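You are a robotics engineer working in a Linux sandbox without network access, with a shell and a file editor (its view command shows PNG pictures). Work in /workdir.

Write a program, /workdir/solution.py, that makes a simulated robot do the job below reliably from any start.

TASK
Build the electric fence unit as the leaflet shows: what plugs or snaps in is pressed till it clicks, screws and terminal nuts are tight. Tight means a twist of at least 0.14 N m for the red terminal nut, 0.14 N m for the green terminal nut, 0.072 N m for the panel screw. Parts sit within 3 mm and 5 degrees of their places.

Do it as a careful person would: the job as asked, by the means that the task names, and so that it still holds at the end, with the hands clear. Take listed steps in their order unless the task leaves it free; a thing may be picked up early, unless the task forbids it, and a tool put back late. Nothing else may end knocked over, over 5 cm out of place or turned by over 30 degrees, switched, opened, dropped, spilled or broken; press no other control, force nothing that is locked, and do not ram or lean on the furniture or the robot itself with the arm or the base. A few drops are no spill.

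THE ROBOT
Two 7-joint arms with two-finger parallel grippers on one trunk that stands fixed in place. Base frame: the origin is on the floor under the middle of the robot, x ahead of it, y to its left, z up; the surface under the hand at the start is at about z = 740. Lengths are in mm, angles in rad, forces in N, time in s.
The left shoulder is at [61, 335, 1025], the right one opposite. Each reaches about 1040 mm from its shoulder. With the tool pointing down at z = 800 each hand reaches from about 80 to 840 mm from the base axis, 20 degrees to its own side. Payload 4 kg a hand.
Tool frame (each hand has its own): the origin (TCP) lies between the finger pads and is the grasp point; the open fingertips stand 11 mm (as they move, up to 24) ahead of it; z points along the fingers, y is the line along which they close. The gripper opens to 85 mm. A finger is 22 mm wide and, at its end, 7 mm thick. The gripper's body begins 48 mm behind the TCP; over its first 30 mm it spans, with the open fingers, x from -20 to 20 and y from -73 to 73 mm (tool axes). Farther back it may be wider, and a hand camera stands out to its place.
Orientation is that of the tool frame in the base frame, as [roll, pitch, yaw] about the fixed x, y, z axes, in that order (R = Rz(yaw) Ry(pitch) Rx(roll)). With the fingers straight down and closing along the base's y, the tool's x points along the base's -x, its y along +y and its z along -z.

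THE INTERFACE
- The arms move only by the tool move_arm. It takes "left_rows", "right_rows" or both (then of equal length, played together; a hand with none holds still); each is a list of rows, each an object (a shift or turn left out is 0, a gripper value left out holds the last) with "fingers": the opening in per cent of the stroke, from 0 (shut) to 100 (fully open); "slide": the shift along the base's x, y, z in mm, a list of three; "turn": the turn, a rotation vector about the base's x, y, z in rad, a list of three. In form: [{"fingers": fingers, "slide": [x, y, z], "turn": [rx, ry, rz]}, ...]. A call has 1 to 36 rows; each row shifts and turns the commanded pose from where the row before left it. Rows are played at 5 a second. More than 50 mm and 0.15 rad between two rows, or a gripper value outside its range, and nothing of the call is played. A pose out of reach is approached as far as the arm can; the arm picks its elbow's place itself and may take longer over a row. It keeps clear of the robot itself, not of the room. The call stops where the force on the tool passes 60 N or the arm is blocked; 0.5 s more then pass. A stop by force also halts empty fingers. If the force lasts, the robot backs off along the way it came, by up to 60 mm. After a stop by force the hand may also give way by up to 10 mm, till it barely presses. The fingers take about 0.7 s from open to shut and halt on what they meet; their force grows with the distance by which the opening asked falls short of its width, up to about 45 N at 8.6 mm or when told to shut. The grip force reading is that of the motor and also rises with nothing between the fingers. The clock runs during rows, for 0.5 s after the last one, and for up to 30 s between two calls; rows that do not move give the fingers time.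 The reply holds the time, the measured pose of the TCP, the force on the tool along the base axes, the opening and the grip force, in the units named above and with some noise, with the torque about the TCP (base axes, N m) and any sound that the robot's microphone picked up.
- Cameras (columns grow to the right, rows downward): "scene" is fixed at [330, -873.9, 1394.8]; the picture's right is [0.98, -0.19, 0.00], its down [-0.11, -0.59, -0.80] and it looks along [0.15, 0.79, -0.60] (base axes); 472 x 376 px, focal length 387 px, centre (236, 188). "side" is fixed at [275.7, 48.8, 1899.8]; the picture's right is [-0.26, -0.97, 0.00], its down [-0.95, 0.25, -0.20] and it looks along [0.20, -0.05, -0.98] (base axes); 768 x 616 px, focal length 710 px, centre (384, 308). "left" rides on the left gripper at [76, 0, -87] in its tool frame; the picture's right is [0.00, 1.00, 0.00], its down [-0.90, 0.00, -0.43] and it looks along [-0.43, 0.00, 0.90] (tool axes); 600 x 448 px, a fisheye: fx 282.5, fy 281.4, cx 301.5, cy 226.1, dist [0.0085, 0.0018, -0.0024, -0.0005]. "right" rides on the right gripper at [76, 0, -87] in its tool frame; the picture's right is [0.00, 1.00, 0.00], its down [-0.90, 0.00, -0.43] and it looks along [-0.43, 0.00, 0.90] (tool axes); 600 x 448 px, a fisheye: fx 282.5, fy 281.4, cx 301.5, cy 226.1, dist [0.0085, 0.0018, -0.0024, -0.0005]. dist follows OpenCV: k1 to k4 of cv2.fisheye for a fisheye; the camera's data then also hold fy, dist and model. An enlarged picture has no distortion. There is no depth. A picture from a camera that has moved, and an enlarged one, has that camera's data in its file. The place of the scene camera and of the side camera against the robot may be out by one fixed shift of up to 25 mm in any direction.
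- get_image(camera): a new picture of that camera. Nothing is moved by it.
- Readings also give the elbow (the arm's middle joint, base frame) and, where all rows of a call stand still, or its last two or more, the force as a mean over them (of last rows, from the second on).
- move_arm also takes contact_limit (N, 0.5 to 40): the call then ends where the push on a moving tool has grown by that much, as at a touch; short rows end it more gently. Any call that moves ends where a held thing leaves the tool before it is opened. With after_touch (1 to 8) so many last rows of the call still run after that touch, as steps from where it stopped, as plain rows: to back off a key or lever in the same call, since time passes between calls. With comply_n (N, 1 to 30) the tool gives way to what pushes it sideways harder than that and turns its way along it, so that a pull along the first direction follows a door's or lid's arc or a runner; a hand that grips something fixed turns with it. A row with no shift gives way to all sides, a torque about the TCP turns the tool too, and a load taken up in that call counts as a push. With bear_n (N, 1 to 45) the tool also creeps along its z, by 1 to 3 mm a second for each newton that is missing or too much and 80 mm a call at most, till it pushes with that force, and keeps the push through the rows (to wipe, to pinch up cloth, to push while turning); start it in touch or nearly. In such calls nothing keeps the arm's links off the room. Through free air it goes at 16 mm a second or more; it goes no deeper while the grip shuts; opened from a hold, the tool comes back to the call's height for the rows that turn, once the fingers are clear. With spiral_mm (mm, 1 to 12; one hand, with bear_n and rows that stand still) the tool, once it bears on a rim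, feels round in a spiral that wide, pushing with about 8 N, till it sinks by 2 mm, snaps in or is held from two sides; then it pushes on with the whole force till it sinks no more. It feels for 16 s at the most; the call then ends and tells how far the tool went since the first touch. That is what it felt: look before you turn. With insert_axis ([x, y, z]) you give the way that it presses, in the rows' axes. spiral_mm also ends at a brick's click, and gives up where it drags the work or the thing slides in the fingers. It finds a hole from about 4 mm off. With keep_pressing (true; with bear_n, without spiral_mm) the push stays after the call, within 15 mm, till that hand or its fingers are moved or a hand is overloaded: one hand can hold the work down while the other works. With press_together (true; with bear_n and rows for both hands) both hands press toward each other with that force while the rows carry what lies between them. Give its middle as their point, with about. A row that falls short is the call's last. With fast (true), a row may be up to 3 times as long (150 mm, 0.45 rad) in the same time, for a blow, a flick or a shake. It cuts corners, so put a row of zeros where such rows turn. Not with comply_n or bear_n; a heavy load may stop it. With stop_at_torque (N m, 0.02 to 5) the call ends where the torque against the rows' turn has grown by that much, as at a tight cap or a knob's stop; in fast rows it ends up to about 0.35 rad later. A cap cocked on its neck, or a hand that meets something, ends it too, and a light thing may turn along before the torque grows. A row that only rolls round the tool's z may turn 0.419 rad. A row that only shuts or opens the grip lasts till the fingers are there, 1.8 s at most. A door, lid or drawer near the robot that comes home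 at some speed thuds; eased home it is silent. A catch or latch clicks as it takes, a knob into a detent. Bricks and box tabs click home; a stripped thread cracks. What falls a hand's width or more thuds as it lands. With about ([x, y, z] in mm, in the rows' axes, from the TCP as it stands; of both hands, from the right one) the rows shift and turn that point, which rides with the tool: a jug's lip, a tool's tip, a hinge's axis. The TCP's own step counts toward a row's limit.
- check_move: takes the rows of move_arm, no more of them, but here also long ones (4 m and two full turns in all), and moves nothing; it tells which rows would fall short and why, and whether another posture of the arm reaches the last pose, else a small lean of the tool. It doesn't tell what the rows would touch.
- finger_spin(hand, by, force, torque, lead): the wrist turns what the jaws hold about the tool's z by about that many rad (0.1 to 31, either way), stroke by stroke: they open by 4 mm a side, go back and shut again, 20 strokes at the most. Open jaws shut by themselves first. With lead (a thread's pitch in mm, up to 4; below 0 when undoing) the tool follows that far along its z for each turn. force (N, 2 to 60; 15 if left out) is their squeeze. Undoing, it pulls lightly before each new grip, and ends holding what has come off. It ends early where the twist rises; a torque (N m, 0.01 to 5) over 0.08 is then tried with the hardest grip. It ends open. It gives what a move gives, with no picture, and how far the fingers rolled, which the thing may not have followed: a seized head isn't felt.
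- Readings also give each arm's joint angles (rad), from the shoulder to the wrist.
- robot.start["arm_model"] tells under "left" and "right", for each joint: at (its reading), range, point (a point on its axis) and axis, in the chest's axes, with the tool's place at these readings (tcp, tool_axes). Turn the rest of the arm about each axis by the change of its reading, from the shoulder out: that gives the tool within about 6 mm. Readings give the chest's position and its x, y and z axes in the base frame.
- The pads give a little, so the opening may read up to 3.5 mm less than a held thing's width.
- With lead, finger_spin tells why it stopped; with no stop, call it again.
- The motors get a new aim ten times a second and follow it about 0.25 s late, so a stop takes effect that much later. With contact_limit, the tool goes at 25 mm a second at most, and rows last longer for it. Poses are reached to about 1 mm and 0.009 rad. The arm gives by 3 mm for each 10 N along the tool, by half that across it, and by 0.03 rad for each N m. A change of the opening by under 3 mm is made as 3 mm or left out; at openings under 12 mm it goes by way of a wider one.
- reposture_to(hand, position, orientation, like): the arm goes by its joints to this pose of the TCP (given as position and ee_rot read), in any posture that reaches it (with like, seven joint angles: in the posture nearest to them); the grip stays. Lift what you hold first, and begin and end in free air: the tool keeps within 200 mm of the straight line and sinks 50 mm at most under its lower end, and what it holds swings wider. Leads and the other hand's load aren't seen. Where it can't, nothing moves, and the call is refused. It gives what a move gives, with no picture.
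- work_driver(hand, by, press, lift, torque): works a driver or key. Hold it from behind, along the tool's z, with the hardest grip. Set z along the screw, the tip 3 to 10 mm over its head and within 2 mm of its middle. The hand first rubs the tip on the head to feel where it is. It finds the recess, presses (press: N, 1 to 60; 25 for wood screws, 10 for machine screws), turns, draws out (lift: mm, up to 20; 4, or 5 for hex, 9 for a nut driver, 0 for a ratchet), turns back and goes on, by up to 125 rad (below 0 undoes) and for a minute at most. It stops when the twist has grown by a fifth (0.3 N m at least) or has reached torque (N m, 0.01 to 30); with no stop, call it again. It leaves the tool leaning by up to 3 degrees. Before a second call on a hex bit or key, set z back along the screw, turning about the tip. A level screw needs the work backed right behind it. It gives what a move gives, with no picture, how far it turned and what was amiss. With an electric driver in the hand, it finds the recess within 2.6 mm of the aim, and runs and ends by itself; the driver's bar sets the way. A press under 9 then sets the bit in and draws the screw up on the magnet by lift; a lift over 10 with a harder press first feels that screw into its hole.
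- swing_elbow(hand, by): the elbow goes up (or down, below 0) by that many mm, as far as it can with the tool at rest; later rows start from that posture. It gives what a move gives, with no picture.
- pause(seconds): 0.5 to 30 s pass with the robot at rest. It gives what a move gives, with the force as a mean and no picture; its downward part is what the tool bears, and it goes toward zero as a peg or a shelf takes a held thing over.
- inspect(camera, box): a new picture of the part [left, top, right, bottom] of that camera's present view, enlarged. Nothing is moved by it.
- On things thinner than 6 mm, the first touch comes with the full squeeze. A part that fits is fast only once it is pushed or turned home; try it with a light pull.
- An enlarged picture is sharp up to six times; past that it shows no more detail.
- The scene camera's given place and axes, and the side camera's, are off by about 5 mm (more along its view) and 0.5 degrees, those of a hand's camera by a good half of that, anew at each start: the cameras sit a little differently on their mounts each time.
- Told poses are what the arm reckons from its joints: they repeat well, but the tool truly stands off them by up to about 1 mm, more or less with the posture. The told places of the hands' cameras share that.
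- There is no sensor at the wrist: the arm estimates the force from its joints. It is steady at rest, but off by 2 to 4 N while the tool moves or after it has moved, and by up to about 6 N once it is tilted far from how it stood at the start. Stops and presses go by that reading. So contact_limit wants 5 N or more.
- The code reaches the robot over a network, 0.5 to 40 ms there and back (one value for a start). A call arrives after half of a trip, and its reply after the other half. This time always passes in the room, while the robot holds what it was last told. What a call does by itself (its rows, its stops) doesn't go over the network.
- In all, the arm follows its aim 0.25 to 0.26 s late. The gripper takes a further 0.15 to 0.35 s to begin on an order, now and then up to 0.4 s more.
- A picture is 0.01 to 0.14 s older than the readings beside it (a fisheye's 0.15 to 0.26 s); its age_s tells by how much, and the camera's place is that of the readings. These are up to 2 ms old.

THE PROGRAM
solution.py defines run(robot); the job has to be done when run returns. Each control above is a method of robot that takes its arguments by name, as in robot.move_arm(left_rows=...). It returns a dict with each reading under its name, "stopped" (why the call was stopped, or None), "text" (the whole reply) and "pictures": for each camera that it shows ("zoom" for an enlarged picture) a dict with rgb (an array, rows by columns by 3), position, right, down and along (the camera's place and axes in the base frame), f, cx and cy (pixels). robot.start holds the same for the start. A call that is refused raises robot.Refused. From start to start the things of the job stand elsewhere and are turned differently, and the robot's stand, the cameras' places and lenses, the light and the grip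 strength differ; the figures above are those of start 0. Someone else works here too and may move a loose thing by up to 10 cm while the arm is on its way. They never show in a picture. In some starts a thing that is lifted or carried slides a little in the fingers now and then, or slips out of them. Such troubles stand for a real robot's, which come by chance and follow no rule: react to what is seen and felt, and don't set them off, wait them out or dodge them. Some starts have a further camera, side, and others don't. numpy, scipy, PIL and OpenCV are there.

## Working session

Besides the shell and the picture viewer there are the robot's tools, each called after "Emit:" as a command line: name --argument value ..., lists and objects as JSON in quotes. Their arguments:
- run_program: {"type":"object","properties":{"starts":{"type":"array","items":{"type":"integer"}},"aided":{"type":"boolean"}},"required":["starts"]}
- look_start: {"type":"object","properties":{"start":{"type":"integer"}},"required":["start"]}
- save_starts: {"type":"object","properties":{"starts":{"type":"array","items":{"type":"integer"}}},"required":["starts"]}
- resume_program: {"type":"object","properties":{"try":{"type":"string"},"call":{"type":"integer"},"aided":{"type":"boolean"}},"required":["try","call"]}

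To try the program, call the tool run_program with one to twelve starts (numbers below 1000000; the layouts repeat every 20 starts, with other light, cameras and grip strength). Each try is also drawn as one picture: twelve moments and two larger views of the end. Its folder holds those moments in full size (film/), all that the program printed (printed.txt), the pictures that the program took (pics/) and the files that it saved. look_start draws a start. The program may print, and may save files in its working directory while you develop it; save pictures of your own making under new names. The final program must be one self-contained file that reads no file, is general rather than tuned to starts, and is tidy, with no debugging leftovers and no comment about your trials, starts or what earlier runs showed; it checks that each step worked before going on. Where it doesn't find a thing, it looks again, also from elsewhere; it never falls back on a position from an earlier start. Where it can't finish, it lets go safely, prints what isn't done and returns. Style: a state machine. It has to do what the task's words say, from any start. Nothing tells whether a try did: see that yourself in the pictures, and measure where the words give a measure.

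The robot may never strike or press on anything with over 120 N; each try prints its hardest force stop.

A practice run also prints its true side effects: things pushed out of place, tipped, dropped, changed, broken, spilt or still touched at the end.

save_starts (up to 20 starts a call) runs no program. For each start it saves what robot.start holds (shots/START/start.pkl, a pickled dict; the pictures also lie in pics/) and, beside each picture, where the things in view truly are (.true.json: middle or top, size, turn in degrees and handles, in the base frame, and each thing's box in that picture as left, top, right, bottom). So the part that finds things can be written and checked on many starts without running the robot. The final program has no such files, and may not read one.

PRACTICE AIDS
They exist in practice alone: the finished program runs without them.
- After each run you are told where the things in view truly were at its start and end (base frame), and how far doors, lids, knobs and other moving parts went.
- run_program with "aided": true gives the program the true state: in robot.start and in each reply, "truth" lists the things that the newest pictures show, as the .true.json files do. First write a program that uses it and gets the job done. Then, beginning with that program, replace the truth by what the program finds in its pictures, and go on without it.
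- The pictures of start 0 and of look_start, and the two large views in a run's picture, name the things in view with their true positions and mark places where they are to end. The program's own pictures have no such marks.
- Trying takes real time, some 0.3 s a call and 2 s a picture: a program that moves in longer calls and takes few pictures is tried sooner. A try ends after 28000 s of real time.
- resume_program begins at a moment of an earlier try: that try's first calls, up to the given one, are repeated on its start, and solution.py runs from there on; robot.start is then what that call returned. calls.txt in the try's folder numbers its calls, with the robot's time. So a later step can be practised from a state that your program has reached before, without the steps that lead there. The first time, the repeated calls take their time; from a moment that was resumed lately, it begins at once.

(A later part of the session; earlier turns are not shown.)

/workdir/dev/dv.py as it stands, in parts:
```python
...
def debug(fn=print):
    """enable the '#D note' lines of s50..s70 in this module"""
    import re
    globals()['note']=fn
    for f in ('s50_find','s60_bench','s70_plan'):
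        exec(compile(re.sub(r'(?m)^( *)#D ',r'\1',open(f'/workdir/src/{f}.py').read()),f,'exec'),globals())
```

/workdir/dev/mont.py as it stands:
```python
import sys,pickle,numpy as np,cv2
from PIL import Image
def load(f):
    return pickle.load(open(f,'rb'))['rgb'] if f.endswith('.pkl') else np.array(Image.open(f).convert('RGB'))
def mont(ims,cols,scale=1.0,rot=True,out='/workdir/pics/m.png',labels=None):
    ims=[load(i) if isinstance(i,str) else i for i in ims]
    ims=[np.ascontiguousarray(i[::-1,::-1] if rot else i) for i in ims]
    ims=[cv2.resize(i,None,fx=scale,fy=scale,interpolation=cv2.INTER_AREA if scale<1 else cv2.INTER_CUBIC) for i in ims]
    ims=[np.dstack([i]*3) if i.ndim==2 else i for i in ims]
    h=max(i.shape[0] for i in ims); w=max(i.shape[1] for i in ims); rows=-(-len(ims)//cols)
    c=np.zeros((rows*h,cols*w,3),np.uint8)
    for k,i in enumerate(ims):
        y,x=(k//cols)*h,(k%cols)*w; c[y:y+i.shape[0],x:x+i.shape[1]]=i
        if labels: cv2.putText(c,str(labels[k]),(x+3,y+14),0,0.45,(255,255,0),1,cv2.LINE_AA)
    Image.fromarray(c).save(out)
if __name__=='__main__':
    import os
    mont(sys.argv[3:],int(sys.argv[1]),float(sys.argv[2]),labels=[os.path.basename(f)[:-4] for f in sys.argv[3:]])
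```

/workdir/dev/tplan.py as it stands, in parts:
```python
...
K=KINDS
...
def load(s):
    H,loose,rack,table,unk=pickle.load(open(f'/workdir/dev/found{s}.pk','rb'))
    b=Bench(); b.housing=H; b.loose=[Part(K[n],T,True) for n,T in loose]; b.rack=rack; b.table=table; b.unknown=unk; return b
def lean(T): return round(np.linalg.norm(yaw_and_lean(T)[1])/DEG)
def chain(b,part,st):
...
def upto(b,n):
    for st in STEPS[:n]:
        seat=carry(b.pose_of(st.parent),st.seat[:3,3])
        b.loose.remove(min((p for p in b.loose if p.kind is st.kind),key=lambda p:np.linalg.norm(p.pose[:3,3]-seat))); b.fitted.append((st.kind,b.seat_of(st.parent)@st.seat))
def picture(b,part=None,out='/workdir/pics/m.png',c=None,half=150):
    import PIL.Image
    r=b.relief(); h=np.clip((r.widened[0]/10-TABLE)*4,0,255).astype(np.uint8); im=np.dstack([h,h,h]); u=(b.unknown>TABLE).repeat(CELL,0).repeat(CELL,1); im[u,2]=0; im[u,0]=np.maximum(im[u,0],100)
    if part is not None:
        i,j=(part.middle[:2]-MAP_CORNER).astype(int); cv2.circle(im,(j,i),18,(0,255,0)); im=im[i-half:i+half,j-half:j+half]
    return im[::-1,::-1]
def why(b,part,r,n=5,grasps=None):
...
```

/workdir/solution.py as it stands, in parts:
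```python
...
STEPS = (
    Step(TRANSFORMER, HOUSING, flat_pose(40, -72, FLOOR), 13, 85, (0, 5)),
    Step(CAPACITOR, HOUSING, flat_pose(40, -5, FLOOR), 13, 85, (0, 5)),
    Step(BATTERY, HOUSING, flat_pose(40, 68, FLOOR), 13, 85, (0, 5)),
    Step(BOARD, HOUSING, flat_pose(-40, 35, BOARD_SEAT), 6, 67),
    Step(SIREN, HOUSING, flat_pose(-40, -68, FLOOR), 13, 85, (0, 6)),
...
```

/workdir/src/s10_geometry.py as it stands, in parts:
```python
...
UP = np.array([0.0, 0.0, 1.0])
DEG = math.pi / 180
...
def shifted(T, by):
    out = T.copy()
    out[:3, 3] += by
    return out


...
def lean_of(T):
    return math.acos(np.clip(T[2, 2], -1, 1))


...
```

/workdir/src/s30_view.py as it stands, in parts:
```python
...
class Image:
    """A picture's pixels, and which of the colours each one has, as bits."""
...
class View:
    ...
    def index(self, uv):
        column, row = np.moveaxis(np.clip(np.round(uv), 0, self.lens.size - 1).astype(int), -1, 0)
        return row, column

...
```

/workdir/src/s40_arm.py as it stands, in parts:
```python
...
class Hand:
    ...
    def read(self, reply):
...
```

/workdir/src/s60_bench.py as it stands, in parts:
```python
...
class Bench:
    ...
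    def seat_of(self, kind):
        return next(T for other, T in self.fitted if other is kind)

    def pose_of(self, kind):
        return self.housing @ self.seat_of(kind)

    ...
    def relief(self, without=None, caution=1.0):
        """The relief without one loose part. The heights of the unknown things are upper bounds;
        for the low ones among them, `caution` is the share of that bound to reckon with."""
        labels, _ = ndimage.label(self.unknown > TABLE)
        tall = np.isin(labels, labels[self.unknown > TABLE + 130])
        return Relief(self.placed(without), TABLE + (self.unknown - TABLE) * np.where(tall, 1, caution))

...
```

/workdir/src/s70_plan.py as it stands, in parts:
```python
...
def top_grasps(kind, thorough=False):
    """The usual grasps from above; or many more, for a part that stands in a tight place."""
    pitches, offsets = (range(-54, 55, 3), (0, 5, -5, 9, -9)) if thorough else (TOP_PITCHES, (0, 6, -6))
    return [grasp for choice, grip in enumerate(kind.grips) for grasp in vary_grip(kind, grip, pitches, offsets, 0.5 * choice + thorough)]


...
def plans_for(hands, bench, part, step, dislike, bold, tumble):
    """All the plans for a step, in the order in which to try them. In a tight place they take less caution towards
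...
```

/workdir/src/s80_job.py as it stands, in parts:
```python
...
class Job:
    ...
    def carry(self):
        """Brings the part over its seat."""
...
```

```bash
cd /workdir && cat dev/tplan.py dev/drops.py dev/dbg.py dev/ldrop.py dev/lst.py dev/x12.py dev/build.py
```

```text
from dv import *
import time
K=KINDS
def fake(name):
    h=Hand.__new__(Hand); h.name=name; h.side=1 if name=='left' else -1; h.shoulder=np.array([61,335*h.side,1025.]); h.mount=NOMINAL_MOUNT; return h
hands=[fake('right'),fake('left')]
def load(s):
    H,loose,rack,table,unk=pickle.load(open(f'/workdir/dev/found{s}.pk','rb'))
    b=Bench(); b.housing=H; b.loose=[Part(K[n],T,True) for n,T in loose]; b.rack=rack; b.table=table; b.unknown=unk; return b
def lean(T): return round(np.linalg.norm(yaw_and_lean(T)[1])/DEG)
def chain(b,part,st):
    out=[]
    for _ in range(4):
        for tier,(c,th) in enumerate(((1,False),(.6,False),(.6,True),(0,True))):
            pl=Planner(hands,b,part,c,th); p=next(pl.plans(st,lambda p:0),None)
            if p: break
        if p is None: return out+[f'NONE({len(pl.takes)},{len(pl.seat_holds(st))})'],99
        out.append('*'*tier+f'{p.hand.name[0]}{p.cost:.0f}:{lean(p.start@p.grasp.tool)}/{lean(p.goal@p.grasp.tool)}'+('' if p.step.parent else f'>{lean_of(p.goal)/DEG:.0f}'))
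        if p.step.parent: return out,p.cost+10*(len(out)>1)
        part.pose=p.goal
        if 1.95<lean_of(p.goal)<2.2: return out+['tumble'],50
    return out+['LOOP'],99
def plan_all(b,fall=None,rng=None):
    out=[]
    for st in STEPS:
        t=time.time(); parent=b.pose_of(st.parent)
        part=min((p for p in b.loose if p.kind is st.kind),key=lambda p:np.linalg.norm(p.pose[:3,3]-carry(parent,st.seat[:3,3])))
        if fall is None:
            c,cost=chain(b,part,st)
            if cost>8 or '*' in c[0]: out.append(f'{st.kind.name[:5]}:'+','.join(c))
        elif st.kind.name in fall:
            spots=[s for s,r in b.free_spots(b.relief(part),st.kind.size.max()/2+15) if np.linalg.norm(s-part.middle[:2])<160]
            for rest in st.kind.rests[1:]:
                t=time.time(); T=flat_pose(0,0,0,rng.uniform(0,6.28))@rest; part.pose=shifted(T,(*spots[rng.integers(len(spots))],0)-carry(T,st.kind.model.middle)*(1,1,0))
                c,cost=chain(b,part,st); print(f'   {st.kind.name} tilt {lean_of(rest)/DEG:.0f}',*c,f'[{time.time()-t:.0f}s]',flush=True)
        if st.snaps:
            top=carry(parent@st.seat,st.kind.model.high[2]*UP)
            if not pushing_poses(hands,b.relief(part),top): out.append('nopush:'+st.kind.name)
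        b.loose.remove(part); b.fitted.append((st.kind,b.seat_of(st.parent)@st.seat))
    print(' '.join(out),flush=True)
if __name__=='__main__':
  fall=sys.argv[1].split(',') if not sys.argv[1].isdigit() else None
  for s in map(int,sys.argv[1+bool(fall):]):
    b=load(s); print(s,b.housing[:2,3].round(),end=' '); plan_all(b,fall and [n for n in K if any(f in n for f in fall)],np.random.default_rng(s))
def upto(b,n):
    for st in STEPS[:n]:
        seat=carry(b.pose_of(st.parent),st.seat[:3,3])
        b.loose.remove(min((p for p in b.loose if p.kind is st.kind),key=lambda p:np.linalg.norm(p.pose[:3,3]-seat))); b.fitted.append((st.kind,b.seat_of(st.parent)@st.seat))
def picture(b,part=None,out='/workdir/pics/m.png',c=None,half=150):
    import PIL.Image
    r=b.relief(); h=np.clip((r.widened[0]/10-TABLE)*4,0,255).astype(np.uint8); im=np.dstack([h,h,h]); u=(b.unknown>TABLE).repeat(CELL,0).repeat(CELL,1); im[u,2]=0; im[u,0]=np.maximum(im[u,0],100)
    if part is not None:
        i,j=(part.middle[:2]-MAP_CORNER).astype(int); cv2.circle(im,(j,i),18,(0,255,0)); im=im[i-half:i+half,j-half:j+half]
    return im[::-1,::-1]
def why(b,part,r,n=5,grasps=None):
    rows=[]; kind=part.kind
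    for g in grasps or top_grasps(kind):
        for turn in kind.turns:
            tool=part.pose@turn@g.tool; ok=[h.name[0] for h in hands if h.can_take(tool) and h.can_take(shifted(tool,20*UP))]
            if not ok or abs(tool[2,1])>0.1: continue
            p,k=gripper_points(g.width+OPEN_TO_TAKE); w=carry(tool,p)-np.where(k,1,.4)[:,None]*UP
            r.over(w,1); i,j=np.round(w[:,:2]-MAP_CORNER).astype(int).T; e=r.widened[1][i,j]/10-w[:,2]
            rows.append((e.max(),f'w{g.width} lean{yaw_and_lean(tool)[1]/DEG} yaw{yaw_and_lean(tool)[0]/DEG:.0f} {ok} hit{e.max():.1f} tool{p[e.argmax()]} at{w[e.argmax()]-(*part.middle[:2],TABLE)}'))
    for x in sorted(rows)[:n]: print('   ',x[1])
# deliberate drops, to practise the recovery
MODES = {(590, -50): 'panel', (540, -50): 'panel', (540, 0): 0, (640, 50): 2, (690, 50): 4, (640, 100): 6,
         (690, -50): 'T1', (590, 100): 'T1', (540, 150): 'T2', (640, 150): 'T2'}
LIMIT = 1350
_X = dict(mode=None, truth={})
_choose, _carry, _search, _look = Job.choose, Job.carry, Job.search, Hand.look
def choose(self):
    if _X['mode'] is None:
        c = self.bench.housing[:2, 3]
        _X['mode'] = m = MODES[min(MODES, key=lambda k: np.linalg.norm(c - k))]
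        _X['rng'] = np.random.default_rng(int(abs(c[0] * 1000)))
        rng = _X['rng']
        if m in ('panel', 'T2'):
            rest = [self.todo[9:][i] for i in rng.permutation(11)]
            self.todo = [self.todo[8]] + rest
        elif m == 'T1':
            first = [self.todo[i] for i in ((3, 6, 5, 7, 4, 0, 1, 2, 8) if c[1] < 0 else (0, 1, 2, 3, 7, 5, 6, 4, 8))]
            self.todo = first
        else:
            self.todo = [s for s in self.todo[:9] if m > 3 or s.parent is not BOARD]
        note('MODE', m)
    if _D['t'] > LIMIT: return None
    return _choose(self)
def _inside(job, p, more): 
    q = carry(inverse(job.bench.housing), p); return abs(q[0]) < 85 + more and abs(q[1]) < 120 + more
def carry_(self):
    m, rng, hand, step = _X['mode'], _X['rng'], self.hand, self.todo[0]
    n = STEPS.index(step); over = m not in ('T1', 'T2', 'T') and (m != 'M' or rng.random() < 0.6)
    if self.progress.takes > 1 or (m in ('panel', 'T2') and n == 8) or (isinstance(m, int) and n < m): return _carry(self)
    go = hand.go; mid = carry(self.held, self.part.kind.model.middle); early = not over and rng.random() < 0.3
    def drop(poses, i):
        rows = hand.rows(poses[:i + 1]); rows[max(i - 1, 0)]['fingers'] = float(min(100, (hand.opening + 14) / 0.85))
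        hand.read(self.robot.move_arm(**{hand.name + '_rows': rows})); hand.play([], rest=3); hand.grip(0)
        _X['drop'] = hand.pose @ self.held; _X['over'] = over
        note('DROP', self.part.kind.name, carry(inverse(self.bench.housing), carry(hand.pose, mid)), 'over' if over else 'table')
        raise Setback('dropped')
    def go2(poses, opening=None, **o):
        if 'rest' not in o:
            if early: drop(poses, int(rng.integers(len(poses))))
            return go(poses, opening, **o)
        if over and rng.random() < 0.3:
            go(poses, opening, **o); drop([shifted(hand.pose, (*rng.normal(0, 1, 2), -3))], 0)
        ok = [i for i, T in enumerate(poses) if _inside(self, carry(T, mid), (0 if n != 8 else 60) if over else 15) == over]
        drop(poses, int(rng.choice(ok)) if ok else 0)
    hand.go = go2
    try: return _carry(self)
    finally: del hand.go
def _truth(job):
    t = job.robot.get_image(camera='scene').get('truth') or []
    t2 = job.robot.get_image(camera=job.hand.name).get('truth') or []
    t, t2 = (x.get('things', x) if isinstance(x, dict) else x for x in (t, t2))
    return list({(x['name'], *x['centre']): x for x in [*t, *t2]}.values())
_NAMES = {'panel': 'unit panel', 'red rocker': 'rocker', 'black rocker': 'rocker'}
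def _where(job):
    kind = job.part.kind; known = [carry(T, mdl.middle) for mdl, T in job.bench.placed() if mdl.high[2] == kind.model.high[2]] + _X.setdefault('gone', [])
    c = [x for x in _truth(job) if _NAMES.get(kind.name, kind.name) in x['name'] and all(np.linalg.norm(np.array(x['centre']) - k) > 5 for k in known)]
    return min(c, key=lambda x: np.linalg.norm(np.array(x['centre']) - _X['drop'][:3, 3])) if c else None
def search(self):
    if 'drop' not in _X: return _search(self)
    true = _where(self); note('TRUTH', true and (carry(inverse(self.bench.housing), true['centre']), true['centre'], true['yaw'], true['tilt']))
    if not _X['over'] or CLOSED:
        del _X['drop']; return _search(self)
    place = np.array([*self.part.middle[:2], TABLE]); kind = self.part.kind; b = self.bench
    hand = self.use_nearest(place); sets = {}; n0 = _D['n']
    for name, centre, dist in (('dsearch', place, 320), ('dunit', carry(b.housing, 50 * UP), 280)):
        views = []
        for x, y in SEARCH_GRID:
            hand.fly(hand.viewpoint(centre + (x, y, 0), dist), self.relief, STROKE); views.append(hand.look(box=CLEAR_VIEW))
        keep(self, name, views, b.placed())
    true = _where(self)
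    if true and true['centre'][2] > 700:
        _X['gone'].append(np.array(true['centre'], float))
        part = self.part; part.pose = shifted(np.eye(4), np.array(true['centre']) - kind.model.middle)
        try:
            hand = self.use_nearest(part.middle)
            hand.fly(hand.viewpoint(part.middle, 200 + 0.7 * kind.size.max()), self.relief, STROKE)
            views = [hand.look_at(kind.model, part.pose, 20)]
            for slant in (0.75, 1.05):
                if len(views) < 3: views += itertools.islice(self.slant_views(slant, 20), 2)
            keep(self, 'dsight', views, b.placed())
        except Setback as e: note('views failed', e)
    pickle.dump(dict(kind=kind.name, drop=_X.pop('drop'), true=true, first=n0 + 1, last=_D['n'], state=_state(self)), open(f'drop_{n0 + 1:03d}.pk', 'wb'))
    self.todo.pop(0); self.progress = Progress(); self.plan = None
    return self.choose
CLOSED = False
carry_.__name__ = 'carry'
Job.choose, Job.carry, Job.search = choose, carry_, search
import pickle, time as _time, traceback, base64, zlib
np.set_printoptions(precision=2, suppress=True, linewidth=200)
_D = dict(t=0.0, n=0, t0=_time.time())
def _log(*a):
    with open('log.txt', 'a') as f: print(*a, file=f)
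def _state(job):
    b = job.bench
    return dict(housing=b.housing, fitted=[(k.name, T) for k, T in b.fitted], loose=[(p.kind.name, p.pose, p.sure) for p in b.loose], rack=b.rack,
                table=b.table, unknown=b.unknown, clutter=b.clutter, todo=len(job.todo), hand=job.hand.name, t=_D['t'], hands={h.name: (h.mount, h.table_rgb, h.shoulder) for h in job.hands})
def note(*a, job=None):
    _log(f"{_D['t']:.0f}", *a, *([f'[real {_time.time()-_D["t0"]:.0f} cpu {_time.process_time():.0f} MB {__import__("resource").getrusage(0).ru_maxrss//1024}]'] if job and a[1] == 'choose' else []))
    if job is not None and a[1] == 'choose':
        open(f"state_{_D['t']:06.1f}_{len(STEPS)-len(job.todo):02d}.z", 'wb').write(zlib.compress(pickle.dumps(_state(job))))
def trace(h, r):
    _D['t'] = r.get('time', _D['t'])
    extra = {k: v for k, v in r.items() if v is not None and not k.startswith(('left_', 'right_', 'chest', 'arm_')) and k not in ('text', 'pictures', 'time') and 'joints allow' not in k}
    _log(f"      ~{_D['t']:.1f}", h.name[0], h.position.round(1), 'F', h.force, 'w', h.opening, 'tw', round(h.twist(h.pose), 1), 'q', np.array(r[h.name + '_joint angles']).round(1), extra or '')
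def keep(job, name, views, items):
    for v in views if job.todo else ():
        _D['n'] += 1
        f = f"v{_D['n']:03d}_{name}_{job.todo[0].kind.name.replace(' ', '')}"
        pickle.dump(dict(jpg=cv2.imencode('.jpg', v.image.rgb, [1, 96])[1], lens=vars(v.lens), tool=v.tool, camera=v.camera, table_rgb=v.image.table_rgb, opening=job.hand.opening,
                         items=[(_name(m), T) for m, T in items or []], blockers=[(_name(m), T) for m, T in v.blockers], held=job.held), open(f + '.vw', 'wb'))
def _kinds(): return {k.name: k for k in globals().values() if isinstance(k, Kind)}
def _name(m):
    for k in _kinds().values():
        if k.model is m: return k.name
    return 'rack' if m is RACK else 'empty' if m is EMPTY_HOUSING else 'fingers'
RESUME = None
import os
if 'FAST' in globals():
    def tighten(self):
        self.progress.fast = True; return self.verify
    Job.tighten = tighten
    MOST_SETBACKS = 5
    _stop = Job.stop
    def stop(self):
        if len(self.todo) > 1 and self.todo[0].kind not in (PANEL, BOARD) and self.held is None and self.bench.housing is not None:
            note('SKIPPED', self.todo.pop(0).kind.name); self.progress = Progress()
            return self.choose
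        return _stop(self)
    Job.stop = stop
def run(robot):
    try:
        if RESUME is None: return Job(robot).run()
        st = pickle.loads(zlib.decompress(base64.b64decode(RESUME))); K = _kinds()
        class R:
            def __init__(s): s.start = dict(robot.start); s.start.setdefault('arm_model', {n: {'point': [None, v[2] - np.array(robot.start['chest position'])]} for n, v in st['hands'].items()})
            def __getattr__(s, k): return getattr(robot, k)
        job = Job(R()); b = job.bench
        b.housing, b.rack, b.table, b.unknown = st['housing'], st['rack'], st['table'], st['unknown']
        b.clutter = st.get('clutter', b.unknown > TABLE)
        b.fitted = [(K[n], T) for n, T in st['fitted']]
        for n, T, known in st['loose']: b.loose.append(Part(K[n], T, known))
        for h in job.hands:
            h.mount, h.table_rgb, _ = st['hands'][h.name]
            if h.name == st['hand']: job.hand = h
        job.todo = job.todo[len(STEPS) - st['todo']:][:RESUME_STEPS]; job.relief = b.relief(); job.state = job.choose; job.run()
    except Exception:
        _log(traceback.format_exc()); raise
from dv import *
def drops(runs=('029_start100','029_start103','029_start105','029_start82','029_start66','029_start72')):
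    out=[]
    for r in runs:
        for f in sorted(glob.glob(f'/workdir/runs/{r}/drop_*.pk')):
            d=pickle.load(open(f,'rb')); d['run']=r; out.append(d)
    return out
def dviews(d,name):
    out=[]
    for n in range(d['first'],d['last']+1):
        g=glob.glob(f"/workdir/runs/{d['run']}/v{n:03d}_{name}_*")
        if g: out.append(lv(g[0]))
    return out
def dbench(d):
    st=d['state']; b=Bench(); b.housing,b.rack,b.table,b.unknown,b.clutter=st['housing'],st['rack'],st['table'],st['unknown'],st['clutter']
    b.fitted=[(KINDS[n],T) for n,T in st['fitted']]; b.loose=[Part(KINDS[n],T,s) for n,T,s in st['loose']]; return b
if __name__=='__main__':
    D=drops(); vs=[]
    for i,d in enumerate(D):
        t=d['true']; H=d['state']['housing']
        print(i,d['run'][9:],d['kind'],'drop',carry(inverse(H),d['drop'][:3,3]).round(),'true',t and (carry(inverse(H),t['centre']).round(),t['yaw'],t['tilt']),len(dviews(d,'dsight')))
from tplan import *
import zlib
def lstate(f):
    st=pickle.loads(zlib.decompress(open(sorted(glob.glob('/workdir/runs/'+f))[0],'rb').read()))
    b=Bench(); b.housing,b.rack,b.table,b.unknown=st['housing'],st['rack'],st['table'],st['unknown']; b.clutter=st.get('clutter',b.unknown>TABLE)
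    b.fitted=[(KINDS[n],T) for n,T in st['fitted']]; b.loose=[Part(KINDS[n],T,s) for n,T,s in st['loose']]; return b
from ldrop import *
import time,PIL.Image
debug(); D=drops(); idx=list(map(int,sys.argv[1:])) or range(len(D))
for i in idx:
    d=D[i]; b=dbench(d); kind=KINDS[d['kind']]; t=d['true']; H=b.housing
    inv=inverse(H)
    def get(name):
        vs=dviews(d,name)
        for v in vs: v.blockers=[x for x in v.blockers if x[0].high[2]<30 and x[0].low[2]<-50]+b.unit()
        return vs
    if not t or not get('dsight'): continue
    c=np.array(t['centre'],float); t0=time.time()
    if kind is PANEL: T=shifted(d['drop'],(TABLE+45-d['drop'][2,3])*UP); f=0
    else:
        L=strays(get('dsearch'),kind,H)
        if not L: print(i,kind.name,'none'); continue
        f,m=min(L,key=lambda l:np.linalg.norm(l[1]-c)); m=m if np.linalg.norm(m-c)<(28 if kind.size.max()>40 else 12) else c+(2,2,4); T=pose(m-kind.model.middle)
    t1=time.time(); vs=get('dsight')[:3]
    F,score=disentangle(vs,kind,T)
    print(i,kind.name,f'full {f:.2f}','start err',(carry(T,kind.model.middle)-c).round(),'end err',(carry(F,kind.model.middle)-c).round(),'tilt',round(lean_of(F)/DEG),t['tilt'],f'score {score:.2f}',f'{t1-t0:.0f}+{time.time()-t1:.0f}s',flush=True)
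    pickle.dump(F,open(f'/tmp/fit{i}.pk','wb'))
"""build.py [-d] [-r STATEFILE NSTEPS] [tails]: -d enables the '#D ' lines and adds dev/dbg.py"""
import sys,glob,re,base64,os
args=sys.argv[1:]; dbg='-d' in args; args=[a for a in args if a!='-d']; tail=''
if '-r' in args:
    i=args.index('-r'); f=glob.glob(args[i+1])[0]; n=int(args[i+2]); del args[i:i+3]; dbg=True
    tail=f"\nRESUME = {base64.b64encode(open(f,'rb').read())!r}\nRESUME_STEPS = {n}\n"
    t=float(os.path.basename(f).split('_')[1]); calls=[l.split() for l in open(os.path.dirname(f)+'/calls.txt')]
    print('resume at call',[c[0] for c in calls if c[-1] in('move_arm','swing_elbow') and float(c[1])<=t+0.06][-1])
mods=sorted(glob.glob('/workdir/src/s*.py'))
src='\n\n'.join(open(f).read().strip('\n')+'\n' for f in mods)
src=re.sub(r'(?m)^( *)#D ',r'\1',src) if dbg else re.sub(r'(?m)^ *#D .*\n','',src)
if '-f' in args: args.remove('-f'); src+='\nFAST = 1\n'
for t in (['dbg'] if dbg else [])+args: src+='\n\n'+open(f'/workdir/dev/{t}.py').read()
src+=tail
open('/workdir/solution.py','w').write(src); compile(src,'solution.py','exec'); print(len(src.splitlines()),'lines')
```

```bash
cd /workdir && cat dev/dv.py | head -80; cat src/s10_geometry.py | sed -n 1,175p
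```

```text
"""dev loader: exec the src modules, plus drawing helpers"""
import glob,pickle,sys,os
sys.path.insert(0,'/workdir/dev')
for f in sorted(glob.glob('/workdir/src/s*.py')):
    exec(compile(open(f).read(),f,'exec'),globals())
from mont import mont
View.rgb=property(lambda v:v.image.rgb)
np.set_printoptions(precision=2,suppress=True,linewidth=200)
_a=0.445
MOUNT0=np.eye(4); MOUNT0[:3,:3]=np.array([[0,1,0],[-np.cos(_a),0,-np.sin(_a)],[-np.sin(_a),0,np.cos(_a)]]).T; MOUNT0[:3,3]=(76.3,0,-87.4)
def told(p):
    T=np.eye(4); T[:3,:3]=Rotation.from_matrix(np.stack([p['right'],p['down'],p['along']],1)).as_matrix(); T[:3,3]=p['position']; return T
def draw(view,items,up=1,gamma=0.8,crop=None):
    im=(255*(view.rgb/255.)**gamma).astype(np.uint8)
    if up!=1: im=cv2.resize(im,None,fx=up,fy=up,interpolation=cv2.INTER_CUBIC)
    allu=[]
    for model,T in items:
        o=Outline(view,model,T,3.0/up*1.5)
        for u in o.uv:
            q=np.round((u+0.5)*up-0.5).astype(int); im[q[1],q[0]]=(255,0,255)
        allu.append((o.uv+.5)*up)
    if crop is not None and len(np.vstack(allu)):
        u=np.vstack(allu); c=(u.min(0)+u.max(0))/2; x,y=np.clip(c-crop/2,0,np.array(im.shape[1::-1])-crop).astype(int); im=im[y:y+crop,x:x+crop]
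    return im
def mount(pos,rv):
    M=pose(turn=np.array(rv)/1000)@MOUNT0; M[:3,3]=pos; return M
M0={'right':mount((75.7,0.8,-88.2),(-2.97,1.84,1.56)),'left':mount((75.6,0,-87.9),(-1.8,1.7,1.7))}
def v6(n,h):
    p=pickle.load(open(f'/workdir/runs/006_start0/{n}.pkl','rb')); tool=told(p)@inverse(MOUNT0)
    tool[:3,3]-={'right':(-.35,-.4,.3),'left':(-.75,-.8,-.45)}[h]
    return View(p,tool@M0[h])
def ortho_grid(v,T,hx,hy,z,res,step):
    X,Y=np.meshgrid(np.arange(hx,-hx,-res),np.arange(hy,-hy,-res),indexing='ij')
    im=sample(v.rgb,v.project(carry(T,np.stack([X,Y,0*X+z],-1)))).astype(np.uint8).copy()
    for a in np.arange(-(hx//step)*step,hx,step):
        r=min(int((hx-a)/res),len(im)-1); im[r,::5]=(255,0,255); cv2.putText(im,f'{a:g}',(0,r),0,0.35,(0,0,255))
    for a in np.arange(-(hy//step)*step,hy,step):
        c=min(int((hy-a)/res),im.shape[1]-1); im[::5,c]=(255,0,255); cv2.putText(im,f'{a:g}',(c,10),0,0.35,(0,0,255))
    return im
def ldpk(f):
    rgb,lens,cam,tool,Ts=pickle.load(open(f if f[0]=='/' else '/workdir/runs/'+f+'.pk','rb'))
    v=View(dict(rgb=rgb,f=1,cx=0,cy=0),cam); vars(v.lens).update(lens); v.tool=tool; v.Ts=Ts; return v
def draw2(view,items,gamma=0.8,col=(255,0,255)):
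    im=(255*(view.rgb/255.)**gamma).astype(np.uint8)
    for m,T in items:
        for u in np.round(Outline(view,m,T,6).uv).astype(int): im[u[1]:u[1]+2,u[0]:u[0]+2]=col
    return im
def truth(s):
    import json
    out={}
    for f in glob.glob(f'/workdir/shots/{s%20}/pics/*.true.json'):
        d=json.load(open(f))
        for t in d['things']: out[(t['name'],*t['centre'])]=t
    return list(out.values())
def housing_of(s):
    t=[t for t in truth(s) if t['name'].endswith('fuse')][0]
    return flat_pose(t['centre'][0]+175,t['centre'][1]+(225 if t['name'][0]=='r' else 265),740)
def ldvw(f):
    d=pickle.load(open(f if f[0]=='/' else '/workdir/runs/'+f+'.vw','rb'))
    rgb=cv2.imdecode(d['png'],1); t=table_colour(rgb)
    v=View(dict(rgb=rgb,f=1,cx=0,cy=0),d['camera'],(),TABLE_RGB if t is None else t); vars(v.lens).update(d['lens']); v.tool=d['tool']; v.handname=d['hand']; v.extra=d
    v.blockers=[(gripper_model(d['opening'],False),v.tool)]
    return v

PAL={'table':(0,70,50),'wood':(110,80,40),'metal':(120,120,200),'white':(200,200,200),'grey':(255,255,255),'black':(0,0,0),'red':(255,0,0),'gold':(150,150,0),'orange':(255,120,0),'amber':(255,190,0),'yellow':(255,255,0),'green':(0,255,0),'blue':(0,80,255)}
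def classes(v):
    im=np.zeros_like(v.rgb); im[:]=(255,0,255)
    for k in ('wood','metal','white','grey','black','table','red','gold','orange','amber','yellow','green','blue'): im[v.mask(k)]=PAL[k]
    return im

KINDS={k.name:k for k in list(globals().values()) if isinstance(k,Kind)}
def _model(n,opening): return KINDS[n].model if n in KINDS else RACK if n=='rack' else EMPTY_HOUSING if n=='empty' else gripper_model(round(opening),False)
def lv(f):
    """load a debug view written by dbg.keep; f may be a glob below runs/"""
    f=sorted(glob.glob(f if f[0]=='/' else '/workdir/runs/'+f))[0]; d=pickle.load(open(f,'rb'))
    v=View(dict(rgb=cv2.imdecode(d['jpg'],1),f=1,cx=0,cy=0),d['camera'],(),d['table_rgb']); vars(v.lens).update(d['lens']); v.tool=d['tool']
    v.blockers=[(_model(n,d['opening']),T) for n,T in d['blockers']]; v.items=[(_model(n,d['opening']),T) for n,T in d['items']]; v.names=[n for n,_ in d['items']]
    v.held=d['held']; v.opening=d['opening']; v.file=os.path.basename(f)[:-3]; return v
def show(files,cols=3,size=420,overlay=True,out='/workdir/pics/m.png'):
    import PIL.Image
# ----------------------------------------------------------------------------
# Geometry
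# ----------------------------------------------------------------------------

UP = np.array([0.0, 0.0, 1.0])
DEG = math.pi / 180
LEVEL = np.eye(3)


def pose(position=(0, 0, 0), turn=(0, 0, 0)):
    """4x4 pose from a position and a rotation vector."""
    T = np.eye(4)
    T[:3, :3] = cv2.Rodrigues(np.array(turn, float))[0]
    T[:3, 3] = position
    return T


def flat_pose(x, y, z, yaw=0.0):
    return pose((x, y, z), (0, 0, yaw))


def inverse(T):
    out = np.eye(4)
    out[:3, :3] = T[:3, :3].T
    out[:3, 3] = -T[:3, :3].T @ T[:3, 3]
    return out


def carry(T, points):
    return np.asarray(points, float) @ T[:3, :3].T + T[:3, 3]


def shifted(T, by):
    out = T.copy()
    out[:3, 3] += by
    return out


def turned_about(T, point, turn):
    return pose(point, turn) @ shifted(T, -np.asarray(point, float))


def turn_between(A, B):
    """Rotation vector, in the outer frame, that takes pose A's axes to pose B's."""
    return Rotation.from_matrix(B[:3, :3] @ A[:3, :3].T).as_rotvec()


def slid_to(T, other, point):
    """T, slid over the level and turned about the upright till a point of its frame lies under that of another pose."""
    here, there = carry(T, point), carry(other, point)
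    return shifted(turned_about(T, here, turn_between(T, other) * UP), (there - here) * (1, 1, 0))


def yaw_of(T):
    return math.atan2(T[1, 0] - T[0, 1], T[0, 0] + T[1, 1])


def lean_of(T):
    return math.acos(np.clip(T[2, 2], -1, 1))


def wrap(angle):
    return (angle + math.pi) % (2 * math.pi) - math.pi


def unit(v):
    v = np.asarray(v, float)
    return v / (np.linalg.norm(v, axis=-1, keepdims=True) + 1e-12)


def rectangle(sx, sy, z, at=(0, 0)):
    return np.array([(at[0] + a * sx / 2, at[1] + b * sy / 2, z)
                     for a, b in ((1, 1), (-1, 1), (-1, -1), (1, -1))], float)


def circle(diameter, z, at=(0, 0), sides=20):
    a = np.arange(sides) * 2 * math.pi / sides
    r = diameter / 2 / (1 - (math.pi / sides) ** 2 / 3)
    return np.stack([at[0] + r * np.cos(a), at[1] + r * np.sin(a), np.full(sides, float(z))], 1)


class Solid:
    """A convex piece. `edges` is "all", "outline" (a smooth body) or "none" (it only hides)."""

    def __init__(self, points, colour, edges="all"):
        hull = ConvexHull(np.asarray(points, float))
        self.colour, self.volume = colour, hull.volume
        self.corners = hull.points[hull.vertices]
        _, first, face = np.unique(np.round(hull.equations, 4) + 0.0, axis=0,
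                                   return_index=True, return_inverse=True)
        face = face.ravel()
        self.planes = hull.equations[first]
        self.edges = []
        for i, simplex in enumerate(hull.simplices if edges != "none" else []):
            for k, j in enumerate(hull.neighbors[i]):
                if j > i and face[i] != face[j]:
                    a, b = hull.points[np.delete(simplex, k)]
                    na, nb = self.planes[face[i], :3], self.planes[face[j], :3]
                    sharp = edges == "all" and na @ nb < math.cos(35 * DEG)
                    self.edges.append(np.concatenate([a, b, na, nb, [sharp]]))


def box(sx, sy, z0, z1, colour, at=(0, 0), edges="all"):
    return Solid(np.vstack([rectangle(sx, sy, z0, at), rectangle(sx, sy, z1, at)]), colour, edges)


def rounded_box(sx, sy, z0, z1, radius, colour, at=(0, 0), edges="all"):
    core = np.vstack([rectangle(sx - 2 * radius, sy - 2 * radius, z, at) for z in (z0 + radius, z1 - radius)])
    ball = unit([v for v in itertools.product((-1, 0, 1), repeat=3) if any(v)]) * radius
    return Solid((core[:, None] + ball).reshape(-1, 3), colour, edges)


def turned(profile, colour, at=(0, 0), edges="all", sides=20):
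    """A solid of revolution from (diameter, z) pairs."""
    return Solid(np.vstack([circle(d, z, at, sides) for d, z in profile]), colour, edges)


class Model:
    """Convex solids, and closed level lines on them: marks, and the brinks where a top drops off to their right."""

    def __init__(self, solids, marks=(), brinks=()):
        self.solids = list(solids)
        self.planes = np.vstack([s.planes for s in self.solids])
        self.first_plane = np.cumsum([0] + [len(s.planes) for s in self.solids[:-1]])
        self.corners = np.vstack([s.corners for s in self.solids])
        self.low, self.high = self.corners.min(0), self.corners.max(0)
        self.middle = (self.low + self.high) / 2
        edges = [e for s in self.solids for e in s.edges]
        for line, drops in [(line, False) for line in marks] + [(line, True) for line in brinks]:
            edges += [np.concatenate([a, b, UP, unit(np.cross(b - a, UP)) if drops else UP, [1]])
                      for a, b in zip(line, np.roll(line, -1, 0))]
        self.edges = np.array(edges).reshape(-1, 13)

    def cast(self, eye, ways, margin=0.0):
        """Rays eye + t * way: t of the first hit (inf for none) and the solid that is hit."""
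        if len(ways) > 4000:
            return [np.concatenate(part) for part in zip(*(self.cast(eye, half, margin) for half in np.array_split(ways, 2)))]
        slope = ways @ self.planes[:, :3].T
        slope[np.abs(slope) < 1e-9] = 1e-9
        t = -(self.planes[:, :3] @ eye + self.planes[:, 3] - margin) / slope
        enter = np.maximum.reduceat(np.where(slope < 0, t, -np.inf), self.first_plane, 1)
        leave = np.minimum.reduceat(np.where(slope > 0, t, np.inf), self.first_plane, 1)
        enter[(enter > leave) | (leave < 0)] = np.inf
        return enter.min(1), enter.argmin(1)

    def hides(self, eye, points, margin=-0.05):
        return self.cast(eye, points - eye, margin)[0] < 1

    def gap(self, points):
        """A lower bound of each point's distance from the model; below 0 inside."""
        height = points @ self.planes[:, :3].T + self.planes[:, 3]
        return np.maximum.reduceat(height, self.first_plane, 1).min(1)

    def edge_points(self, spacing):
        """The corners, and points along all the edges."""
        lines = [np.linspace(a, b, math.ceil(np.linalg.norm(b - a) / spacing) + 1)
                 for a, b in zip(self.edges[:, :3], self.edges[:, 3:6])]
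        return np.unique(np.round(np.vstack([self.corners, *lines]), 1), axis=0)

    def seen_edges(self, eye, spacing):
        """Points on the edges that show from `eye`, the edges' directions, and how sure each is to show:
        less so a crease between two faces in view, which may be lit alike."""
        a, b = self.edges[:, :3], self.edges[:, 3:6]
        to_eye = unit(eye - (a + b) / 2)
        fa, fb = (self.edges[:, 6:9] * to_eye).sum(1), (self.edges[:, 9:12] * to_eye).sum(1)
        shown = np.where(self.edges[:, 12] > 0, np.maximum(fa, fb) > 0.02, (fa > 0) != (fb > 0))
        crease = (np.minimum(fa, fb) > 0) & (fa != fb)
        a, b, trust = a[shown], b[shown], np.where(crease[shown], 0.45, 1)
        length = np.linalg.norm(b - a, axis=1)
        count = np.diff(np.floor(np.concatenate([[0], np.cumsum(length)]) / spacing + 0.5)).astype(int)
        which = np.repeat(np.arange(len(a)), count)
        part = (np.arange(len(which)) - np.repeat(np.cumsum(count) - count, count) + 0.5) / count[which]
        points = a[which] + part[:, None] * (b - a)[which]
        free = ~self.hides(eye, points)
        return points[free], unit((b - a)[which])[free], trust[which][free]
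```

```bash
cd /workdir && python3 - <<'E'
import re
s=open('dev/tplan.py').read()
a=s.index('def chain'); b=s.index('def plan_all')
s=s[:a]+'''def chain(b,part,st):
    out=[]; asides=0
    for _ in range(5):
        p=next(plans_for(hands,b,part,st,lambda h,g:0,True,part.fallen and not part.askew and asides>0),None)
        if p is None: return out+['NONE'],99
        out.append('R'*p.grasp.rough+f'{p.hand.name[0]}{p.cost:.0f}:{lean(p.start@p.grasp.tool)}/{lean(p.goal@p.grasp.tool)}'+('' if p.step.parent else f'>{lean_of(p.goal)/DEG:.0f}'+'s'*(p.step.entry>0)))
        if p.step.parent: return out,p.cost+10*(len(out)>1)
        part.pose=p.goal; asides+=p.grasp.rough
        if p.grasp.rough:
            if part.askew or asides>1: return out+['aside'],50
            part.pose=shifted(p.goal,-2*UP)
        if 1.95<lean_of(p.goal)<2.2: return out+['tumble'],50
    return out+['LOOP'],99
'''+s[b:]
s=s.replace("b.rack=rack; b.table=table; b.unknown=unk; return b","b.rack=rack; b.table=table; b.unknown=unk; b.slots={p.kind:p.pose for p in b.loose if p.kind.stand}; return b")
open('dev/tplan.py','w').write(s)
s=open('dev/dbg.py').read()
s=s.replace("rack=b.rack,\n","rack=b.rack, slots={k.name: T for k, T in b.slots.items()},\n")
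s=s.replace("        b.clutter = st.get(","        b.slots = {K[n]: T for n, T in st.get('slots', {}).items()}\n        b.clutter = st.get(")
open('dev/dbg.py','w').write(s)
E
(time python3 dev/tplan.py 20 21 22 23 24 25 26 27 28 29) > /tmp/a.txt 2>&1 &
(time python3 dev/tplan.py 30 33 34 35 36 39 51 52 57 ) > /tmp/b.txt 2>&1; wait; cat /tmp/a.txt /tmp/b.txt
```

```text
20 [590. -50.] capac:r9:6/6 black:r12:12/12
21 [640. 100.] displ:r1:0/0>0,l1:0/0
22 [640.  50.] relay:r4:20/20>0,l0:0/0 displ:r0:0/0>0,l1:0/0
23 [540. -50.] 
24 [590. 100.] knob:r6:20/20>0,r0:0/0
25 [540.  -0.] 
26 [690.  50.] capac:r12:30/30 black:Rr14:28/28>0,l1:0/0 black:r6:20/20>0,l1:0/0 black:r2:6/6>0,l1:0/0 displ:r2:6/6>0,l2:6/6
27 [541. 150.] 
28 [691. 100.] capac:r4:12/12>0,l4:6/6 relay:r5:20/20>0,l1:0/0 screw:r9:30/30 red r:r6:20/20>0,l1:0/0
29 [639. 100.] black:l6:6/6>0,l0:0/0 black:r8:12/12 lamp:r6:20/20>0,l0:0/0 displ:r1:6/6>0,l1:0/0

real	2m29.497s
user	2m27.743s
sys	0m0.850s
30 [690. -50.] capac:r9:20/20 panel:l7:30/30>0,r4:12/12
33 [490.  50.] 
34 [690. -50.] trans:r13:30/30 panel:l1:0/0>0,l5:20/20 black:Rr8:24/24>0,r1:0/0 knob:r6:30/30>0,r0:0/0
35 [690.  50.] capac:r13:30/30 displ:r1:0/0>0,l2:6/6
36 [591. 100.] black:r1:0/0>0,l0:0/0
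39 [640. 150.] trans:r13:30/30 siren:r13:20/20 red r:l7:30/30>0,l0:0/0 black:l3:6/6>0,l1:0/0
51 [590. -50.] 
52 [640. 100.] red r:r7:20/20>0,l0:0/0 displ:r2:6/6>0,l1:0/0
57 [689. 100.] capac:l13:30/30 siren:r11:20/20 relay:r4:12/12>0,l0:0/0 panel:l4:20/20>0,l1:0/0 red r:r3:12/12>0,l1:0/0 black:r4:20/20>0,r4:12/12 displ:r3:12/12>0,l1:0/0

real	2m13.891s
user	2m11.651s
sys	0m1.022s
```

```bash
cd /workdir && cat > dev/x14.py <<'E'
from tplan import *
import PIL.Image
debug()
ims=[]
for s in (26,34):
    b=load(s); upto(b,12)
    for st in STEPS[12:15]:
        part=min((p for p in b.loose if p.kind is st.kind),key=lambda p:np.linalg.norm(p.middle-carry(b.pose_of(st.parent),st.seat[:3,3])))
        t=time.time(); p=next(plans_for(hands,b,part,st,lambda h,g:0,True,False))
        print(s,part.middle,p.grasp.rough,p.grasp.width,round(p.cost,1),round(p.grasp.cost,1),lean(p.start@p.grasp.tool),time.time()-t)
        if p.grasp.rough:
            ims.append(picture(b,part,half=100)); why(b,part,b.relief(part,0.6),4,top_grasps(part.kind,True))
        b.loose.remove(part); b.fitted.append((st.kind,b.seat_of(st.parent)@st.seat))
PIL.Image.fromarray(cv2.resize(np.hstack(ims),None,fx=3,fy=3,interpolation=0)).save('/workdir/pics/m.png')
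E
python3 dev/x14.py
```

```text
  holds 0 38 0
  holds 0 38 0
  holds 0 38 0
  holds 0 38 0
  holds 0 38 0
  rough 7200 1
26 [859.24  -3.47 751.35] True 22 13.8 6.0 28 10.728462934494019
    w18 lean[  0.64 -27.     0.  ] yaw-179 ['r'] hit6.6 tool[-54.5 -16.  -80.5] at[-100.01   13.64   79.49]
    w18 lean[  0.71 -30.     0.  ] yaw-179 ['r', 'l'] hit6.9 tool[-54.5 -16.  -80.5] at[-94.59  13.77  79.19]
    w18 lean[  0.64 -27.     0.  ] yaw-179 ['r'] hit7.5 tool[-54.5 -16.  -80.5] at[-99.55  13.65  78.6 ]
    w18 lean[  0.71 -30.     0.  ] yaw-179 ['r', 'l'] hit7.8 tool[-54.5 -16.  -80.5] at[-94.09  13.78  78.32]
  holds 32 50 0
26 [ 828.06 -104.23  751.71] False 18 5.9 1.7 20 0.5164053440093994
  holds 44 56 0
26 [ 744.52 -399.36  751.58] False 18 2.3 0.5 6 0.5770020484924316
  holds 178 56 23
34 [ 537.3  -181.51  751.96] False 24 6.0 2.0 12 0.22402119636535645
  holds 140 56 28
34 [ 627.1  -300.74  751.32] False 24 0.9 0.0 0 0.16823744773864746
  holds 0 56 0
  holds 0 56 0
  holds 0 56 0
  holds 0 56 0
  holds 0 56 0
  rough 7200 60
34 [ 906.16 -330.91  751.98] True 29 8.0 2.9 24 9.487536191940308
    w24 lean[-17.71 -38.09   0.  ] yaw-25 ['r'] hit5.4 tool[-13.5  59.6 -54.7] at[-18.33  74.25  75.59]
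    w24 lean[-17.71 -38.09   0.  ] yaw155 ['r'] hit5.4 tool[ 13.5 -59.6 -54.7] at[-18.33  74.25  75.59]
    w24 lean[-18.98 -40.81   0.  ] yaw-25 ['r'] hit5.8 tool[ 13.5  56.7 -47.4] at[-34.96  78.8   48.75]
    w24 lean[-18.98 -40.81   0.  ] yaw155 ['r'] hit5.8 tool[-13.5 -56.7 -47.4] at[-34.96  78.8   48.75]
```

View /workdir/pics/m.png

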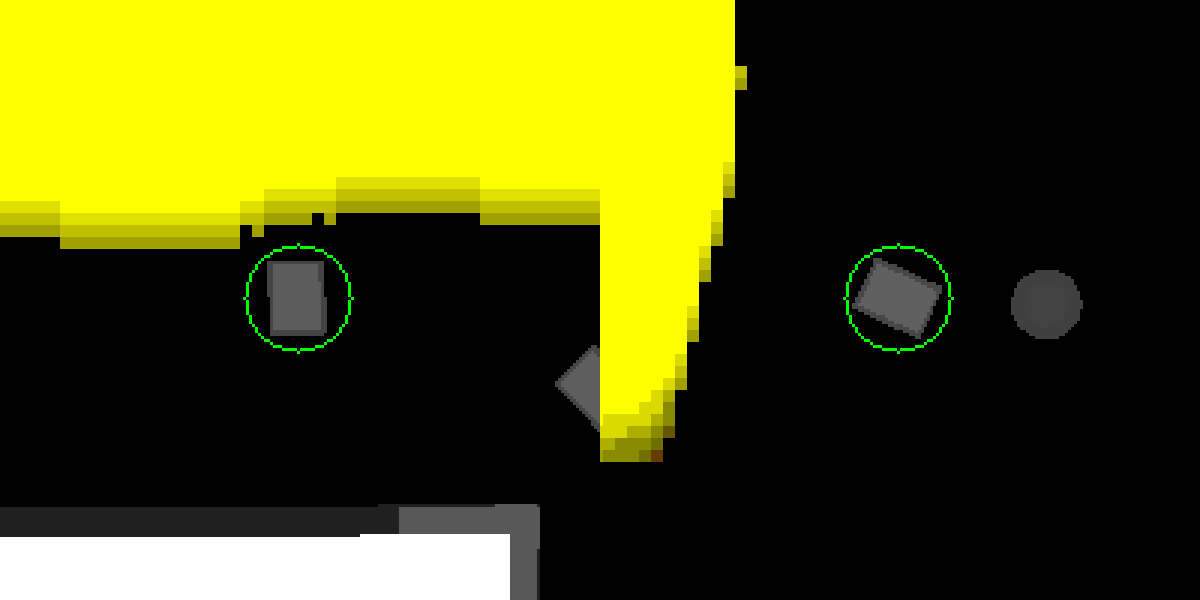

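```bash
cd /workdir && (time python3 dev/tplan.py trans,capac,batt,siren,relay,fuse,screw,rocker,knob,lamp,disp,nut 20 ) > /tmp/a.txt 2>&1 &
cd /workdir; (time timeout 560 python3 dev/tplan.py trans,capac,batt,siren,relay,fuse,screw,rocker,knob,lamp,disp,nut 30 ) > /tmp/b.txt 2>&1; wait; cat /tmp/a.txt /tmp/b.txt
```

```text
Still running in the background as job /tmp/bash_jobs.1000/49703d4436a6 (pid 15512).
```

```bash
cat /tmp/a.txt /tmp/b.txt
```

```text
20 [590. -50.]    transformer tilt 90 l14:45/45>0 r4:6/6 [9s]
   transformer tilt 90 r20:60/30 [0s]
   transformer tilt 180 r16:55/35>90 l20:60/30 [5s]
   capacitor tilt 90 l2:0/0>90 l13:50/40>0 l2:0/0 [15s]
   capacitor tilt 90 l19:60/30 [0s]
   capacitor tilt 168 l20:43/35>90 l14:35/55>0 l2:0/0 [9s]
   capacitor tilt 180 l18:45/45>90 l20:60/30 [3s]
   battery tilt 90 l13:50/40>0 l1:0/0 [6s]
   battery tilt 90 l19:60/30 [0s]
   battery tilt 170 l11:45/35>90 l13:50/40>0 l1:0/0 [6s]
   battery tilt 180 l15:35/55>90 r19:60/30 [4s]
   siren tilt 90 r16:35/35>90 r2:0/0>90 l17:60/30 [11s]
   siren tilt 135 r6:10/35>90 l17:60/30 [6s]
   siren tilt 180 r13:45/45>90 l18:60/30 [7s]
   relay tilt 36 r5:16/20>0 r0:0/0 [3s]
   relay tilt 90 r14:45/45>0 r0:0/0 [2s]
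   relay tilt 90 l2:0/0>90 l13:50/40>0 l0:0/0 [6s]
   relay tilt 180 r14:45/45>90 l14:50/40>0 l0:0/0 [5s]
   red fuse tilt 70 l15:45/25 [0s]
   red fuse tilt 90 r1:0/0>90 r14:45/45>0s r2:0/0 [2s]
   red fuse tilt 90 l7:0/0>90 r25:65/25 [1s]
   red fuse tilt 180 Rl1:0/0>180 Rl5:20/32>128 aside [47s]
   yellow fuse tilt 70 r11:45/25 [0s]
   yellow fuse tilt 90 r14:45/45>0s r0:0/0 [1s]
   yellow fuse tilt 90 r5:0/0>90 l21:65/25>0s r0:0/0 [4s]
   yellow fuse tilt 180 Rl1:0/0>180 Rl6:20/32>128 aside [47s]
   screw tilt 79 r5:11/11>79 l14:44/35>0 l0:0/0 [7s]
   screw tilt 180 Rl1:0/0>180 Rl6:8/44>128 aside [109s]
   screw tilt 79 r5:11/11>79 r14:44/35>0 r0:0/0 [10s]
   screw tilt 180 Rr0:0/0>180 Rr6:8/44>128 aside [159s]
   red rocker tilt 79 r12:34/45>0 r0:0/0 [7s]
   red rocker tilt 79 r10:39/40>0 l0:0/0 [3s]
   red rocker tilt 180 Rr1:0/0>180 r20:35/66>79 r11:34/45>0 l0:0/0 [68s]
   black rocker tilt 79 l10:39/40>0 l0:0/0 [3s]
   black rocker tilt 79 l12:39/40>0 l0:0/0 [2s]
   black rocker tilt 180 r20:35/66>79 l10:39/40>0 l0:0/0 [5s]
   black rocker tilt 79 r10:39/40>0 r0:0/0 [2s]
   black rocker tilt 79 r10:39/40>0 l0:0/0 [2s]
30 [690. -50.]    transformer tilt 90 Rr5:20/20>90 r15:45/45>90 l2:0/0>90 r20:60/30 [45s]
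   transformer tilt 90 r17:35/55>0 r4:0/0 [3s]
   transformer tilt 180 r13:45/45>90 l2:0/0>90 r20:60/30 [6s]
   capacitor tilt 90 r10:35/35>90 l13:50/40>0 r5:12/12 [9s]
   capacitor tilt 90 r5:20/20>90 l20:60/30 [3s]
   capacitor tilt 168 r10:43/35>90 r13:50/40>0 r5:12/12 [18s]
   capacitor tilt 180 r17:45/45>90 r20:60/30 [3s]
   battery tilt 90 l13:45/45>0 l7:20/20 [5s]
   battery tilt 90 l2:0/0>90 r19:60/30 [3s]
   battery tilt 170 l11:45/35>90 l13:50/40>0 l7:20/20 [5s]
   battery tilt 180 l13:45/45>90 r19:60/30 [3s]
   siren tilt 90 r2:0/0>90 r12:50/40>0 r5:6/6 [10s]
   siren tilt 135 r7:45/0>90 r12:50/40>0 r5:6/6 [9s]
   siren tilt 180 r13:45/45>90 r2:0/0>90 r12:50/40>0 r5:6/6 [13s]
   relay tilt 36 l4:16/20>0 l1:0/0 [4s]
   relay tilt 90 l14:45/45>0 l1:0/0 [2s]
   relay tilt 90 l13:45/45>0 l1:0/0 [2s]
   relay tilt 180 l14:45/45>90 l13:50/40>0 l1:0/0 [5s]
   red fuse tilt 70 r4:0/20>90 l14:45/45>0s r2:0/0 [2s]
   red fuse tilt 90 l15:35/55>0s r2:0/0 [1s]
   red fuse tilt 90 Rr1:0/0>90 r27:65/25 [10s]
   red fuse tilt 180 Rr0:0/0>180 Rr7:12/40>128 aside [44s]
   yellow fuse tilt 70 r15:45/25 [0s]
   yellow fuse tilt 90 l15:45/45>0s r1:0/0 [1s]
   yellow fuse tilt 90 l22:45/45>90 r25:65/25 [1s]
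   yellow fuse tilt 180 Rl1:0/0>180 Rl5:20/32>128 aside [44s]
   screw tilt 79 r5:9/9>79 l14:44/35>0 l1:0/0 [7s]
   screw tilt 180 Rr0:0/0>180 Rr6:8/44>128 aside [128s]
   screw tilt 79 r14:44/35>0 r1:0/0 [7s]
   screw tilt 180 Rr0:0/0>180 Rr6:8/44>128 aside [131s]
   red rocker tilt 79 r3:11/11>79 r10:39/40>0 l1:0/0 [7s]
   red rocker tilt 79 r10:39/40>0 r1:0/0 [3s]

real	9m20.010s
user	9m14.464s
sys	0m0.257s
```

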